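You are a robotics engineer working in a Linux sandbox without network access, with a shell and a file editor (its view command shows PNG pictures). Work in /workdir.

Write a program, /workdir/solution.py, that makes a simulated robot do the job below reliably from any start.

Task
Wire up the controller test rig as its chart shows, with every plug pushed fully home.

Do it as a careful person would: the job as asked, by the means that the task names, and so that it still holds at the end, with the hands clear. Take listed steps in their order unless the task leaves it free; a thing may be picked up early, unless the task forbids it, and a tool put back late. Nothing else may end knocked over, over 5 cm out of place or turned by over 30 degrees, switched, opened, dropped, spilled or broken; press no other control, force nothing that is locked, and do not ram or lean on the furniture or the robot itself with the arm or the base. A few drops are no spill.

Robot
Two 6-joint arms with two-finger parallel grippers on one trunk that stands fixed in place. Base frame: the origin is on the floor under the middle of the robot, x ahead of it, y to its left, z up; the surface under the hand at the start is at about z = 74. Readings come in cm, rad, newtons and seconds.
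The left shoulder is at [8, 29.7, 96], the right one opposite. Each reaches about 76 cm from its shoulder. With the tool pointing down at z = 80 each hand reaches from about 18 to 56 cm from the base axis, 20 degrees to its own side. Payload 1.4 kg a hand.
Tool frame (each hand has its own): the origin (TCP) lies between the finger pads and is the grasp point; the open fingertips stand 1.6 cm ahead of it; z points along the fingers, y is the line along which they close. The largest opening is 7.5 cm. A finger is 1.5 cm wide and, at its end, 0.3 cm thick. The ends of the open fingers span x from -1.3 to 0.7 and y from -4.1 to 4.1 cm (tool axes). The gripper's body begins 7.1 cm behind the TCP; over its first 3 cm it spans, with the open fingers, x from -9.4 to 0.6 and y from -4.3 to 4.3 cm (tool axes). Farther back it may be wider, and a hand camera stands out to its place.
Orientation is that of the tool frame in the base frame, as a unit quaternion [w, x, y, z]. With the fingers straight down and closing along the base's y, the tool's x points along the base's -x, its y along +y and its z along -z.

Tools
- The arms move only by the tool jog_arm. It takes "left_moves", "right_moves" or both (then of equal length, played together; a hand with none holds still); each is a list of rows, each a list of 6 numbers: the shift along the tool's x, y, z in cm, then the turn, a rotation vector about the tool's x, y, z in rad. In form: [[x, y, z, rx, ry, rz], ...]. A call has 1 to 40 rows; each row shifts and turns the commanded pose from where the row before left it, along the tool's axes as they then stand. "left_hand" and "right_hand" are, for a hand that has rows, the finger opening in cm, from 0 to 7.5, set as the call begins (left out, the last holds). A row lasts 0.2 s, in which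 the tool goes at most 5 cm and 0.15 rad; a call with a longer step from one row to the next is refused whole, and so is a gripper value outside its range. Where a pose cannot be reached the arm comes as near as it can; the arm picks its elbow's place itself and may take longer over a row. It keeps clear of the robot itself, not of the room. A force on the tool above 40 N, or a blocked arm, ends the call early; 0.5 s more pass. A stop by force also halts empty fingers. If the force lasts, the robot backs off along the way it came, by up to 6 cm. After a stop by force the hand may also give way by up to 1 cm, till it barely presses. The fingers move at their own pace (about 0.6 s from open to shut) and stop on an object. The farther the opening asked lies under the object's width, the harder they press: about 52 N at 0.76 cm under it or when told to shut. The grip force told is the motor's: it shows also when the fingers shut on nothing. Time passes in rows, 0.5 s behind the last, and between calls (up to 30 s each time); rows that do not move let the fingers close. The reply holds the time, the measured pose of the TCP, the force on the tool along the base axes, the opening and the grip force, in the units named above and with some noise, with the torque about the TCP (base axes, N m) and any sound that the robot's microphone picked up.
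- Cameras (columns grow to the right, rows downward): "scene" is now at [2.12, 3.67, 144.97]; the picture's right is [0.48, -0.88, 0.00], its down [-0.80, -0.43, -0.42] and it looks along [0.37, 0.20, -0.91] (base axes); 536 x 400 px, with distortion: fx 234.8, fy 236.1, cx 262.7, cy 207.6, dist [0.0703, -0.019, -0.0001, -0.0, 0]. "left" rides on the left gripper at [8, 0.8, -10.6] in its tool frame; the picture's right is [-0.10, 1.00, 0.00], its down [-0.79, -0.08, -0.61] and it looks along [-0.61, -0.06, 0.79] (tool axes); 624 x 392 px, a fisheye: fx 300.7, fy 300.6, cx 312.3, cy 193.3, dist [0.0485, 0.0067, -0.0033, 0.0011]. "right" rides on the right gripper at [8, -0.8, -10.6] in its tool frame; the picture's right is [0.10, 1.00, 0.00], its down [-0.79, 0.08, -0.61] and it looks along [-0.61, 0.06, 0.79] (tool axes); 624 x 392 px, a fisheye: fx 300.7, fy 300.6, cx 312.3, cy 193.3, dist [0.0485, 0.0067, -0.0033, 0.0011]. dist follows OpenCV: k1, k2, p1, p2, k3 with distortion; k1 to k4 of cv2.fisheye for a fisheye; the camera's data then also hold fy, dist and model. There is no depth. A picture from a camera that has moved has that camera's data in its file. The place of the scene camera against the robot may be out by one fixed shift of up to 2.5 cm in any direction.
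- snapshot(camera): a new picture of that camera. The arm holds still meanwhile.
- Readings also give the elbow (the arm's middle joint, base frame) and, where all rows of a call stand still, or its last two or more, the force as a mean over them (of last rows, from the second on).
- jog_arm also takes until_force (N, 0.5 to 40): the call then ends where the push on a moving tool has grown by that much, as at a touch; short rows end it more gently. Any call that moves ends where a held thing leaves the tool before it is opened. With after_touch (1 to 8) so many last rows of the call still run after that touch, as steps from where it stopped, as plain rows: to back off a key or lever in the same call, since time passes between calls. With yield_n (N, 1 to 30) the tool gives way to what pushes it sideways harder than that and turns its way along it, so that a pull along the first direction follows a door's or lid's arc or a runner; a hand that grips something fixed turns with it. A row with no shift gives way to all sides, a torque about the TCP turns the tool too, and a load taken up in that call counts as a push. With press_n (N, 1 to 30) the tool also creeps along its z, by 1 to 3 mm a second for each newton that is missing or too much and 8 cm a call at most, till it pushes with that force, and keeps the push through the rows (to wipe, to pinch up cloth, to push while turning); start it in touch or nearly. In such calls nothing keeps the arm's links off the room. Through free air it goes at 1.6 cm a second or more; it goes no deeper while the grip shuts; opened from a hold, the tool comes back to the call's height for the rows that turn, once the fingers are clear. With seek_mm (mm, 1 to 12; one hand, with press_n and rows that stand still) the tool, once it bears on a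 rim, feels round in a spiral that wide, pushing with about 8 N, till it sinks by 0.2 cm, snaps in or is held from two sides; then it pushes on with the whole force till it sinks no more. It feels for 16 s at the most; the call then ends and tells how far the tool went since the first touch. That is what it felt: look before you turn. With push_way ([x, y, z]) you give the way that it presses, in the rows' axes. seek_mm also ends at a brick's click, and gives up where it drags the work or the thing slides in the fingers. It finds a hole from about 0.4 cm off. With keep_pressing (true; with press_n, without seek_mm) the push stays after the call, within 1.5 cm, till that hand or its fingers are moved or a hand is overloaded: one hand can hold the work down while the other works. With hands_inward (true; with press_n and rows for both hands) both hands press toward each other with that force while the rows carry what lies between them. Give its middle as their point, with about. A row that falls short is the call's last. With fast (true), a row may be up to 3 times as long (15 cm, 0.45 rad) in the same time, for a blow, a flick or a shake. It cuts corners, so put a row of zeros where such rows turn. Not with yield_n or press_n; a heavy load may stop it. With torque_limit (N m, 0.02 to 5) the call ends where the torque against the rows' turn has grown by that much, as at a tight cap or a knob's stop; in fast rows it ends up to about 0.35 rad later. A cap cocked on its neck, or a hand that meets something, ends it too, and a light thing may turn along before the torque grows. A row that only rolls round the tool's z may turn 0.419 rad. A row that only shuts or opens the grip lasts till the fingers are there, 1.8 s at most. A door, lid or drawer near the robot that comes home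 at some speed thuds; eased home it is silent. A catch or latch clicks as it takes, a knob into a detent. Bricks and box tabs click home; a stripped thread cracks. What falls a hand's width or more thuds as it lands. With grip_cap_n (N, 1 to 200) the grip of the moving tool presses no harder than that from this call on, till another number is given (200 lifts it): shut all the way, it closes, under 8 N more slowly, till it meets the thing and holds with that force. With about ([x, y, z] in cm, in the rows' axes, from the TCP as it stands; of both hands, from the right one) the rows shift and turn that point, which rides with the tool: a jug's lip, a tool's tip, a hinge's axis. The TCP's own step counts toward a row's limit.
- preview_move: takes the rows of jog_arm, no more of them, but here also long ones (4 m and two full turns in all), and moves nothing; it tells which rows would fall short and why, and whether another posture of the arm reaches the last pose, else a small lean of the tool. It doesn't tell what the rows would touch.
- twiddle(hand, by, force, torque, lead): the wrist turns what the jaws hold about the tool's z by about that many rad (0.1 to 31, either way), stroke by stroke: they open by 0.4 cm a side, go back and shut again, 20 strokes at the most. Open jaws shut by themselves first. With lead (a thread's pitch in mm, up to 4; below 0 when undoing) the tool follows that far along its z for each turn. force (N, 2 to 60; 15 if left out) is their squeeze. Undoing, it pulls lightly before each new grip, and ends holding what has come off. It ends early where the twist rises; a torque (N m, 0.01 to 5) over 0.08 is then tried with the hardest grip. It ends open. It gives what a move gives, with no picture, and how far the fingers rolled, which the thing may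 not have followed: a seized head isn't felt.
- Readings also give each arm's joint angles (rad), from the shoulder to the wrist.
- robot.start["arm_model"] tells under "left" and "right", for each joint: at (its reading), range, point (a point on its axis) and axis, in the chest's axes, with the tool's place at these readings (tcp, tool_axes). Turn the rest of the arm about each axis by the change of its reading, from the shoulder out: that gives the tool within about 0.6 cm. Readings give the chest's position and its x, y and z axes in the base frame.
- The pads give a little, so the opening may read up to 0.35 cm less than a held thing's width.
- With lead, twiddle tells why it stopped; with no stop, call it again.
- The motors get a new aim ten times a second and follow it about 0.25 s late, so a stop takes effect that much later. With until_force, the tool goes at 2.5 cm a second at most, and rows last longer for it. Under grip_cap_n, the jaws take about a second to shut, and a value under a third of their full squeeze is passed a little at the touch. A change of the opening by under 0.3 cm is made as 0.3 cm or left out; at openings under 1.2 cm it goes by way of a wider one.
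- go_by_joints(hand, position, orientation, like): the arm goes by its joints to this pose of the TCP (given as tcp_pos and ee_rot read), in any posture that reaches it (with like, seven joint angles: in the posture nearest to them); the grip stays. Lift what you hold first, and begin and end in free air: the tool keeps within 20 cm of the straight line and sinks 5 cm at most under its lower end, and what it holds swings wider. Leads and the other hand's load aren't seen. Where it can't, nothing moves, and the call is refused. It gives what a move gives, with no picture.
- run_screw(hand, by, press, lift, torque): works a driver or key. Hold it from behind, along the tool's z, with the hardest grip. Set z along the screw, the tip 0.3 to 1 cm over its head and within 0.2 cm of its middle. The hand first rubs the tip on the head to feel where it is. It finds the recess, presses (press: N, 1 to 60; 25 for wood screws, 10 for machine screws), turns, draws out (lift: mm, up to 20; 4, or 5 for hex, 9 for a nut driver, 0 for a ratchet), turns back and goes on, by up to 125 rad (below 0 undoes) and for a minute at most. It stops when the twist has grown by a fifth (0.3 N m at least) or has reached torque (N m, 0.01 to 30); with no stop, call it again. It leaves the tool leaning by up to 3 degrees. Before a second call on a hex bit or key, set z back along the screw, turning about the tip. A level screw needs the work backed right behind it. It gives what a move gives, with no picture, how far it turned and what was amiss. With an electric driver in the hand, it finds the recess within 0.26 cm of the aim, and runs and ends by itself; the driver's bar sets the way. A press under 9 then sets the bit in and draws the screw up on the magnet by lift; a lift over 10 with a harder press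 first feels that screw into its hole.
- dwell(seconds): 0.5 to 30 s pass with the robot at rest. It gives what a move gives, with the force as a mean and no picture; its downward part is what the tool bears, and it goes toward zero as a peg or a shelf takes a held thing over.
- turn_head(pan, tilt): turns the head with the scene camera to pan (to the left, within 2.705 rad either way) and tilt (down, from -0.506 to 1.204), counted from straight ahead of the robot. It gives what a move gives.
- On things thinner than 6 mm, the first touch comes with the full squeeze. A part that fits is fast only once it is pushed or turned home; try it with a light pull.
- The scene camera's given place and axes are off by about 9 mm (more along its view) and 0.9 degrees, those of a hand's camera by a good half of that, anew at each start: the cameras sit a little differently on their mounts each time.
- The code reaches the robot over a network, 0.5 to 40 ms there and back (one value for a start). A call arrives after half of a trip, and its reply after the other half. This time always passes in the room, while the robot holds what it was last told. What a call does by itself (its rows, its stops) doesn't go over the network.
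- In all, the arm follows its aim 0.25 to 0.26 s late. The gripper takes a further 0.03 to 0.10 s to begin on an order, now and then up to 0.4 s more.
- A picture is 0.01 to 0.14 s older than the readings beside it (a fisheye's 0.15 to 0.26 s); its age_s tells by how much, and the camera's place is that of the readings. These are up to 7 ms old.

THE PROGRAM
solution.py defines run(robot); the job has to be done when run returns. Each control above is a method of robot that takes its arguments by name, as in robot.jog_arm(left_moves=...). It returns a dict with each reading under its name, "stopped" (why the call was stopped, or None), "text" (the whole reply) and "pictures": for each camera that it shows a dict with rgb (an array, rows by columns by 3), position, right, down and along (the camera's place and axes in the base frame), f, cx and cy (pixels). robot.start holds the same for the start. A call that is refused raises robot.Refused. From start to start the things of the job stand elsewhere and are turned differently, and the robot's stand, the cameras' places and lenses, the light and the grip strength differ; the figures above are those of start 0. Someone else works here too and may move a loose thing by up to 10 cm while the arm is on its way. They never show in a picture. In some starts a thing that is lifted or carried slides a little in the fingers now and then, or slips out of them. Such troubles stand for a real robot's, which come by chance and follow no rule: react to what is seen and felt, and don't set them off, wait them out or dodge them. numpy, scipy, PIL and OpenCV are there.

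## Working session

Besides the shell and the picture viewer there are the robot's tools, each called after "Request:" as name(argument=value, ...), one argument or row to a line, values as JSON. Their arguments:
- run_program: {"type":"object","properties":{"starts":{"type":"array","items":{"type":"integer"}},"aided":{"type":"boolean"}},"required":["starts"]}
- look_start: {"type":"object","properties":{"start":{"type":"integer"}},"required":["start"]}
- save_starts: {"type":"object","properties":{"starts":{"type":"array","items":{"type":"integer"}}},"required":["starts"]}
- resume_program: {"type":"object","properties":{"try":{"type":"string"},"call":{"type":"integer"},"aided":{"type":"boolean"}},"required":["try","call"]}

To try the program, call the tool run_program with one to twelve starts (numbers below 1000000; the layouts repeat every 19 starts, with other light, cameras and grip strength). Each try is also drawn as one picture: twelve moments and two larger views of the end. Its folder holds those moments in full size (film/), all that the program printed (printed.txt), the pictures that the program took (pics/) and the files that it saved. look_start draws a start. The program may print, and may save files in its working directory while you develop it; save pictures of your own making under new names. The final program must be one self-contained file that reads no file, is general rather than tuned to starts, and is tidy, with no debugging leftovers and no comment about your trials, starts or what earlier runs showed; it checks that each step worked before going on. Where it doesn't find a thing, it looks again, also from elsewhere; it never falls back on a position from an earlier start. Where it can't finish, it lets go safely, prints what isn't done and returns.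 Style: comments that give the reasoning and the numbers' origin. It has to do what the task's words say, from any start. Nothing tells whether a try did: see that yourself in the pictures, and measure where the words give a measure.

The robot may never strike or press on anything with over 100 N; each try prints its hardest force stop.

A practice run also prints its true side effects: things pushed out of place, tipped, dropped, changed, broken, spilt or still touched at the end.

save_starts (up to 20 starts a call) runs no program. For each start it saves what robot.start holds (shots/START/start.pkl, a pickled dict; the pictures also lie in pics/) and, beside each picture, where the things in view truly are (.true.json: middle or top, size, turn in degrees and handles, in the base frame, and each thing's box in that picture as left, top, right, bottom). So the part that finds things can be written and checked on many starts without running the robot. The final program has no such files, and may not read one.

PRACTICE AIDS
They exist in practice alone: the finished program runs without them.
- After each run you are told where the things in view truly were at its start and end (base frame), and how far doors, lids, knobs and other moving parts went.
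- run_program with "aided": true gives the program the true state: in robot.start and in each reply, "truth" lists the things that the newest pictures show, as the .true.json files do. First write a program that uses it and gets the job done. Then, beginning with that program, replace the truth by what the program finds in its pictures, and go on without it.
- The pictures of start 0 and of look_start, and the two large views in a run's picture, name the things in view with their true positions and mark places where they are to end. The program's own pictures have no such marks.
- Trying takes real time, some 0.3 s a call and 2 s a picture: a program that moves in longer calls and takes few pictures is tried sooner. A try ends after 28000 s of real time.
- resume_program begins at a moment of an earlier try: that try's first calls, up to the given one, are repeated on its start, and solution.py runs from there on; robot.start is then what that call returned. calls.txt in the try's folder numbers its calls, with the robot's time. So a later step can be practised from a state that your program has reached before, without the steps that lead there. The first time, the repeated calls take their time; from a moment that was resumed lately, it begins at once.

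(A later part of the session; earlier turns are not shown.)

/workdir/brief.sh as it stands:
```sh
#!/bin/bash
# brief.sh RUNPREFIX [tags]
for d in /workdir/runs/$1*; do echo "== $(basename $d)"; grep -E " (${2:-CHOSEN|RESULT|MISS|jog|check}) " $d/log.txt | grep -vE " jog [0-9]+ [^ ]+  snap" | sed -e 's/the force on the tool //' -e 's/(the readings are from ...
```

View /workdir/v/a.png

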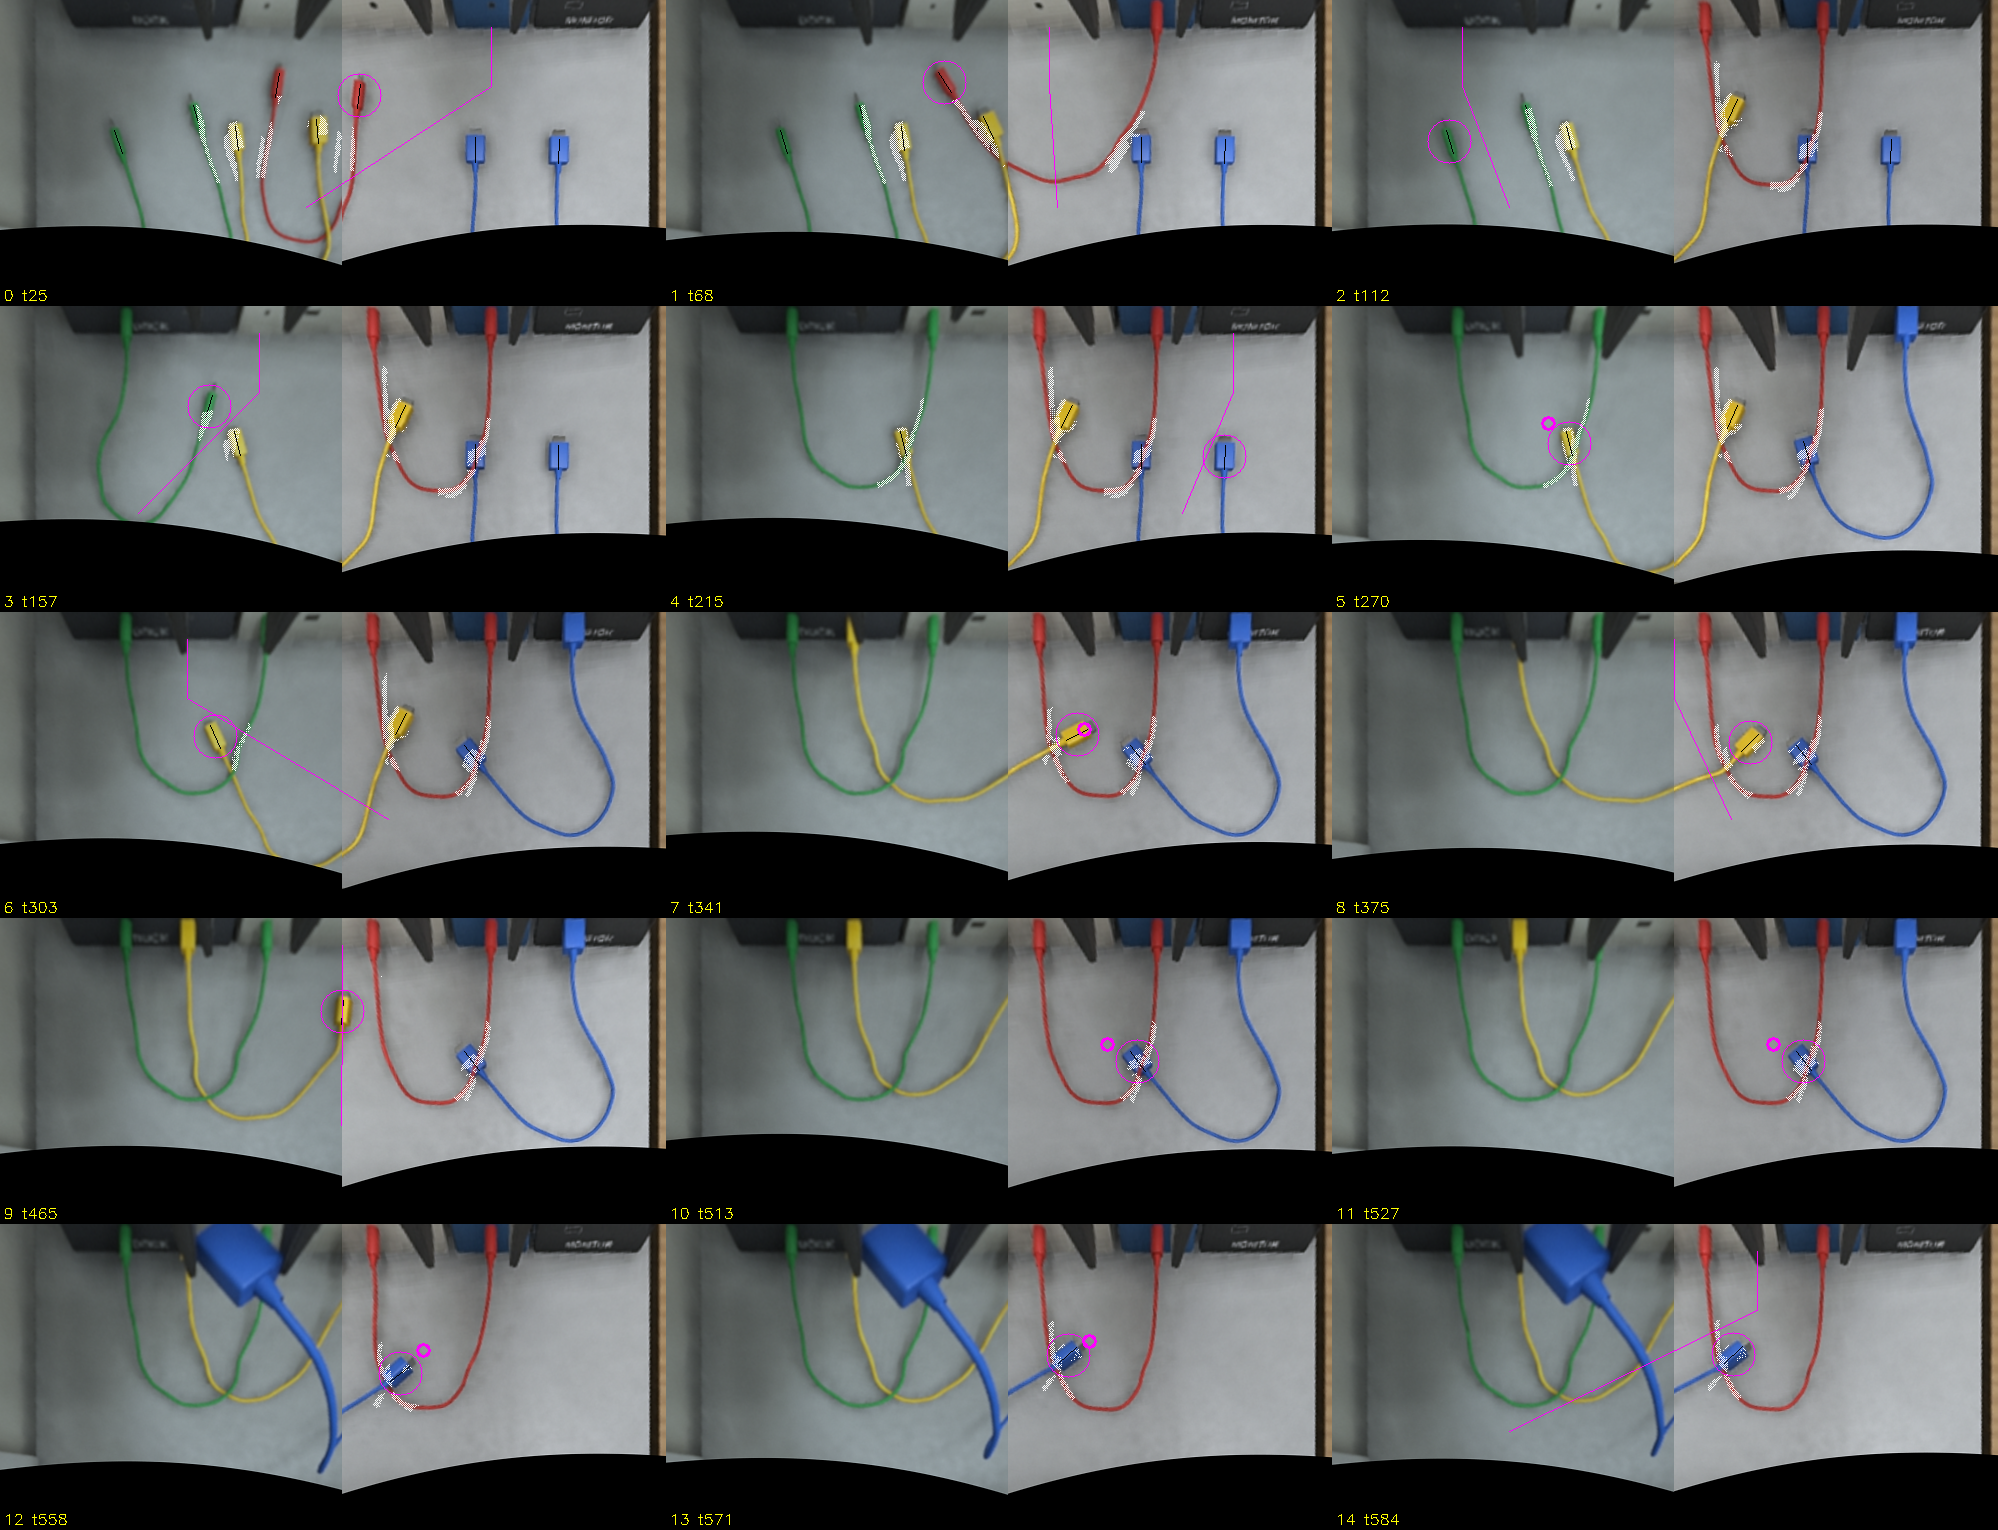

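```bash
cd /workdir && awk '($1>=392 && $1<=419) || ($1>=518 && $1<=556)' runs/015_start0/log.txt | grep -vE " (hover) " | cut -c1-125; W=110 ./brief.sh 015_start5 "CHOSEN|RESULT|check|jog"
```

```text
393 l #148 gap 1.6 1.66
393 l #149 watch 8 0.88 sh [-10.59  -9.4   -2.57] rot [  1.61   5.62 -42.04] c [-1.85 -0.04 -0.56]
393 l #149 held [-1.85 -0.04 -0.56]
395 l #150 watch 10 0.88 sh [-8.91 -9.59  1.38] rot [  1.48   5.27 -40.75] c [-1.84 -0.03 -0.56]
397 l #151 watch 13 0.94 sh [-3.96 -0.56  1.98] rot [-0.1   3.49 -1.63] c [-1.84 -0.05 -0.55]
399 l #152 watch 13 0.93 sh [-2.66 -0.02 -0.14] rot [0.18 1.   0.5 ] c [-1.84 -0.05 -0.56]
399 l #152 snag 0.0
400 l #153 watch 12 0.94 sh [-1.52  0.27 -0.28] rot [0.34 0.05 1.01] c [-1.84 -0.05 -0.57]
402 l #154 watch 12 0.96 sh [-1.37  0.18 -0.18] rot [ 0.4  -0.5   0.63] c [-1.84 -0.04 -0.57]
403 l #155 watch 12 0.91 sh [-1.39  0.09 -0.2 ] rot [ 0.16 -0.26  0.32] c [-1.84 -0.04 -0.57]
404 l #156 watch 12 0.93 sh [-1.38 -0.02 -0.17] rot [-0.15  0.2   0.01] c [-1.84 -0.04 -0.57]
406 l #157 watch 12 0.92 sh [-1.   -0.2  -0.03] rot [-0.22  1.34 -0.44] c [-1.83 -0.03 -0.56]
409 l #158 watch 12 0.92 sh [-1.   -0.13 -0.01] rot [-0.1   0.14 -0.21] c [-1.84 -0.04 -0.56]
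409 l #158 push 4  [ 0.   -0.14 -0.02] trim [0.   0.13 0.03] [-3.6 -1.   0.1] None
412 l #159 watch 12 0.93 sh [-0.99 -0.11 -0.04] rot [-0.07  0.66 -0.84] c [-1.83 -0.04 -0.56]
412 l #159 push 8  [ 0.01 -0.13 -0.05] trim [0.   0.21 0.04] [-5.3 -2.4 -0.8] None
416 l #160 watch 12 0.95 sh [-0.99 -0.11 -0.03] rot [-0.21  0.53 -0.9 ] c [-1.83 -0.04 -0.56]
416 l #160 push 12  [ 0.01 -0.13 -0.03] trim [0.   0.28 0.07] [-7.5 -2.1 -3.2] None
417 l #160 RESULT PAD 2  12 [-0.99 -0.11 -0.03] [ 0.8 -1.6 -1.9]
419 l #161 watch 13 0.93 sh [-2.21  0.21  0.08] rot [ 0.12  0.25 -0.58] c [-1.83 -0.04 -0.56]
419 l #161 snag 0.0
523 l #200 confirm 4 0.18 [14.29 -0.95  0.02 -0.01  0.12 -7.87]
523 l #200 refit 4 0.07 [  7.89  -9.76   0.74  -0.04   0.09 -24.53]
527 l #202 SURVEY 0 [15, 13] video(-11.8,-13.6,+38)
527 l #202 CHOSEN video VIDEO False cost 23.8 room -1.03 True shed 2.8 10 1.3 False [-11.   -11.    -2.59]
537 l #203 confirm 5 0.83 [-0.49  0.57 -0.06  0.03  0.08  1.03]
537 l #203 refit 5 0.83 [-0.53  0.54 -0.19 -0.41  0.52  0.99]
538 l #204 refit 5 0.77 [ 0.09 -0.19 -0.16 -0.92  0.86 -0.25]
539 l #205 refit 4 0.81 [-0.31  0.3  -0.16 -1.17  1.13 -0.23]
541 l #206 refit 5 0.82 [ 0.26 -0.4  -0.15 -0.75  0.61 -0.12]
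542 l #207 refit 5 0.83 [-0.1   0.27  0.28 -0.22  0.5   0.01]
542 l #207 down [-0.05 -0.07  0.17] [ 0.4 -0.8  6.7]
544 l #207 gap 2.02 2.07
544 l #208 watch 6 0.69 sh [-11.93 -13.39  -2.55] rot [-1.98  5.99 38.52] c [-1.38 -0.01 -0.58]
544 l #208 held [-1.38 -0.01 -0.58]
547 l #209 watch 5 0.68 sh [-10.5  -15.52  -0.8 ] rot [-2.56  8.15 39.16] c [-1.38 -0.01 -0.59]
== 015_start5
25 l #8 CHOSEN barrel POWER True cost -0.6 room 3.00 False shed 0.0 40 1.9 False None
62 l #22 RESULT POWER snap 16 [-0.05  0.01  0.03] [-2.  -0.1 -1.2]
70 r #24 CHOSEN video IN True cost 0.1 room 3.00 False shed 0.0 40 1.9 False None
117 r #43 RESULT IN snap 25 [-0.06  0.06  0.01] [-1.8  0.6 -3.3]
124 l #45 CHOSEN wide PAD 2 True cost 0.2 room 3.00 False shed 0.0 40 1.9 False None
161 l #59 RESULT PAD 2 snap 16 [ 0.01 -0.04 -0.02] [-7.7  0.7  4.7]
166 l #61 CHOSEN audio HEADSET True cost 0.2 room 2.67 False shed 0.0 40 1.9 False None
203 l #75 RESULT HEADSET  12 [-0.89 -0.04  0.17] [-4.   0.3  5.9]
222 l #83 RESULT HEADSET  12 [-1.54 -0.04  0.19] [-0.4 -1.3 -2.3]
241 l #90 RESULT HEADSET  12 [-1.67 -0.01 -0.14] [ 1.7  0.2 -2.4]
250 l #94 CHOSEN audio AUDIO True cost -0.3 room 3.00 False shed 0.0 40 1.6 False None
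292 l #109 RESULT AUDIO snap 16 [-0.14 -0.01  0.06] [-6.8 -0.6  5.5]
297 l #111 CHOSEN slim DATA True cost 0.1 room 3.00 False shed 0.0 40 1.9 False None
334 l #125 RESULT DATA snap 12 [-0.   -0.07  0.  ] [-8.   0.3 11.3]
339 l #127 CHOSEN audio HEADSET True cost 0.1 room 3.00 False shed 0.0 40 1.9 False None
378 l #141 RESULT HEADSET snap 16 [ 0.12 -0.05  0.02] [-7.1 -1.9  5.2]
384 l #143 CHOSEN video VIDEO True cost 4.4 room 3.00 False shed 0.0 40 1.9 False None
426 l #159 RESULT VIDEO snap 16 [-0.05 -0.04 -0.01] [-4.9  1.3  4.3]
432 l #161 CHOSEN barrel 12 V True cost 27.1 room -0.58 True shed 4.0 40 1.9 False None
479 l #178 RESULT 12 V snap 16 [-0.01  0.02  0.04] [-5.1  1.8  2.9]
492 l #182 check HEADSET 1.0 [ 0.04 -0.02 -0.  ]
492 l #182 check AUDIO 1.0 [-0.01 -0.03  0.  ]
492 l #182 check DATA 0.84 [ 0.12 -0.01  0.  ]
492 l #182 check PAD 2 0.89 [-0.01  0.04  0.  ]
492 l #182 check POWER 0.98 [-0.01  0.02  0.  ]
492 l #182 check 12 V 0.98 [ 0.01 -0.01 -0.  ]
492 l #182 check VIDEO 0.96 [-0.35 -0.04 -0.  ]
492 l #182 check IN 0.68 [ 0.04 -0.03  0.  ]
```

```bash
cd /workdir && ls && wc -l src/*.py && cat build.sh && cat src/p3_arm.py
```

```text
ba.pkl
ba.py
ba2.pkl
base0.py
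brief.sh
build.sh
cam.py
dbg.py
ed.py
exp.py
exp_head.py
fitmarks.py
last.sh
lib.py
mont.py
ortho.npy
ortho.py
pics
plugba.py
runs
shots
sil.py
solution.py
src
start0
sub.py
t.py
t1.py
t2.py
t3.py
t4.py
t5.py
t_find.py
t_fing.py
t_loc.py
t_search.py
v
  294 src/p1_view.py
  243 src/p2_shape.py
  192 src/p3_arm.py
  104 src/p4_room.py
  465 src/p5_job.py
 1298 total
#!/bin/bash
cd /workdir
if [ "$1" = final ]; then cat src/p*.py | grep -v '#DBG' > solution.py; else cat src/p*.py dbg.py $1 > solution.py; fi
python -c "import ast;ast.parse(open('/workdir/solution.py').read())" && wc -l solution.py


# ---------------------------------------------------------------- the arms

STILL = np.zeros(6)


class Chain:
    """An arm's six joints, from the model that the robot gives."""

    JOINTS = [0, 1, 3, 4, 5, 6]     # the third entry is no joint on this arm

    def __init__(self, start, side):
        model = start["arm_model"][side]
        self.at, self.point, self.axis, self.range = (
            np.array(model[key])[self.JOINTS] for key in ("at", "point", "axis", "range"))
        self.chest = pose(start["chest position"], np.array(start["chest axes"]).T)
        self.tool = pose(model["tcp"], Rotation.from_matrix(np.array(model["tool_axes"]).T).as_matrix())

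    def forward(self, angles):
        """The tool's pose in the base frame, and its step for a turn of each joint."""
        link, points, axes = self.chest, [], []
        for angle, point, axis in zip(angles - self.at, self.point, self.axis):
            points.append(place(link, point))
            axes.append(link[:3, :3] @ axis)
            spin = turn(axis * angle)
            link = link @ pose(point - spin @ point, spin)
        tool = link @ self.tool
        return tool, np.hstack([np.cross(axes, tool[:3, 3] - points), axes]).T

    def solve(self, goal, angles):
        for _ in range(12):
            tool, slopes = self.forward(angles)
            angles = angles + np.clip(np.linalg.solve(slopes, difference(goal, tool)), -.4, .4)
        return angles


class Trouble(Exception):
    """A step did not work; the job looks at the bench again and goes on from what it sees."""


class Arm:
    """One arm. Its goals are true poses of the tool in the rig frame.

    The motors' readings are out by millimetres and degrees, so each picture that
    shows the rig renews the error from the read pose to the true one. The tool also
    comes to rest beside its command; that lag is learnt and added to each goal.
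    """

    # N cm/rad, from the lag of each joint against its torque. The wrist is 25 times softer.
    STIFFNESS = np.array([400, 400, 400, 15, 15, 15]) * 100.0

    def __init__(self, robot, side):
        self.robot, self.side = robot, side
        self.sign = 1 if side == "left" else -1
        self.reply = robot.start
        self.chain = Chain(robot.start, side)
        self.command = self.read()
        self.first_picture = Picture(robot.start["pictures"][side])
        self.mount = self.given_mount = inverse(self.read()) @ self.first_picture.read
        self.frame = pose()         # base frame to rig frame
        self.error = self.lag = STILL
        self.sounds = ""
        self.mat = (110, 110, 110)

    def reading(self, name):
        return np.array(self.reply[f"{self.side}_{name}"])

    def read(self):
        w, x, y, z = self.reading("ee_rot")
        return pose(self.reading("tcp_pos"), Rotation.from_quat([x, y, z, w]).as_matrix())

    def angles(self):
        return self.reading("joint angles")[Chain.JOINTS]

    def tool(self):
        return nudged(self.frame @ self.read(), self.error)

    def aim(self, goal):
        """The command (base frame) that brings the tool to a goal."""
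        return nudged(inverse(self.frame) @ nudged(goal, -self.error), self.lag)

    def loaded(self, goal, force, point):
        """The command that holds the tool at a goal while it exerts a force at a point (tool frame).

        A command that merely lies ahead of the tool would bend the soft wrist and
        turn the push downward, so each joint is led by its own share of the load.
        """
        angles = self.chain.solve(self.aim(goal), self.angles())
        torques = self.chain.forward(angles)[1].T @ np.r_[force, np.cross(goal[:3, :3] @ point, force)]
        return self.chain.forward(angles + torques / self.STIFFNESS)[0]

    def rows(self, commands, pace):
        """Rows that lead from the present command through the given ones, pace cm at most each."""
        rows = []
        for start, end in zip([self.command] + commands, commands):
            step = difference(end, start)
            count = int(max(np.linalg.norm(step[:3]) / pace, np.linalg.norm(step[3:]) / .14)) + 1
            for k in range(count):
                axes = nudged(start, step * k / count)[:3, :3]
                rows.append(np.r_[step[:3] @ axes, step[3:] @ axes] / count)
        return rows

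    def jog(self, rows, opening=None, **options):
        """Run rows and keep track of the commanded pose; returns why they were stopped."""
        if len(rows) > 40:
            return self.jog(rows[:40], opening, **options) or self.jog(rows[40:], **options)
        options[self.side + "_moves"] = [row.tolist() for row in rows]
        if opening is not None:
            options[self.side + "_hand"] = float(opening)
        self.reply = self.robot.jog_arm(**options)
        self.sounds += str(self.reply.get("heard", ""))
        command = functools.reduce(np.matmul, [pose(row[:3], turn(row[3:])) for row in rows], self.command)
        stopped = self.reply["stopped"]
        # A stop by force or by a blocked arm makes the measured pose the commanded one.
        self.command = self.read() if stopped else command
        log(self, 'jog', len(rows), opening, stopped)  #DBG
        return stopped

    def send(self, commands, pace=4.0, rest=2, **options):
        """Go through commands; the rows of rest let the arm stop before a picture is taken."""
        return self.jog(self.rows(commands, pace) + [STILL] * rest, **options)

    def move(self, *goals, **options):
        """Go through goals in free air."""
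        stopped = self.send([self.aim(goal) for goal in goals], **options)
        miss = difference(self.command, self.read())
        if stopped or np.linalg.norm(miss[:3]) > 2.5:
            log(self, 'MISS', D(miss), D(self.lag), self.tool()[:3, 3], self.angles(), self.reply['text'][:400])  #DBG
            raise Trouble(f"the {self.side} arm did not get where it was sent")
        # Friction makes each single lag a millimetre or two unsure, so it is averaged.
        self.lag = self.lag + .6 * (miss - self.lag)

    def grip(self, opening):
        self.jog([STILL] * 3, opening)
        return float(self.reading("finger_gap"))

    def reaches(self, *goals):
        """Whether the arm can go through these goals without meeting its limits or the robot."""
        rows = self.rows([self.aim(goal) for goal in goals], 8.0)
        if len(rows) > 40:
            return False
        reply = self.robot.preview_move(**{self.side + "_moves": [row.tolist() for row in rows]})
        log(self, 'preview', reply["text"][:200])  #DBG
        return "fall short" not in reply["text"]

    def snapshot(self):
        reply = self.robot.snapshot(camera=self.side)
        self.sounds += str(reply.get("heard", ""))
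        return Picture(reply["pictures"][self.side], self.mat)

    def look(self):
        """A picture, placed in the rig frame by the landmarks if enough of them show."""
        picture = self.snapshot()
        read = self.frame @ picture.read @ inverse(self.given_mount)
        picture.pose = nudged(read, self.error) @ self.mount
        guess = picture.pose.copy()
        picture.marks = locate(picture)
        if picture.marks >= 5:
            self.error = difference(picture.pose @ inverse(self.mount), read)
        else:
            picture.pose = guess
        picture.tool = picture.pose @ inverse(self.mount)
        return picture

    def find_rig(self, places):
        """Look for the rig from these places (base frame), then learn how the camera sits."""
        pictures = [self.first_picture]
        for position, lean in places:
            self.send([pose(position, hand_axes(lean))], rest=3, opening=7.5)
            pictures.append(self.snapshot())
            if search_front(pictures[-1]) >= 10:
                break
        else:
            return False
        picture = pictures[-1]
        self.frame = pose(picture.pose[:3, 3] - picture.read[:3, 3])
        self.error = difference(picture.pose @ inverse(self.mount), self.frame @ self.read())
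        # Over the light mat the dark fingers show best.
        for x, lean in ((-17, 3), (-14, -8)):
            self.move(pose([x, 16 * self.sign, 20], hand_axes(lean)))
            pictures.append(self.snapshot())
        above = self.tool() @ self.mount
        seen = picture.holds(picture.pixels(ABOVE, above))
        self.mat = np.median(pictures[-1].sample(pictures[-1].rgb, ABOVE, above)[seen], axis=0) + 1
        mount, share = find_mount(pictures, self.mount, float(self.reading("finger_gap")))
        log(self, 'mount', share, D(difference(mount, self.mount)), self.frame[:3, 3], D(self.error), self.mat)  #DBG
        if share < .5:
            return False
        self.error = difference(self.tool() @ self.mount @ inverse(mount), self.frame @ self.read())
        self.mount = mount
        return True
```

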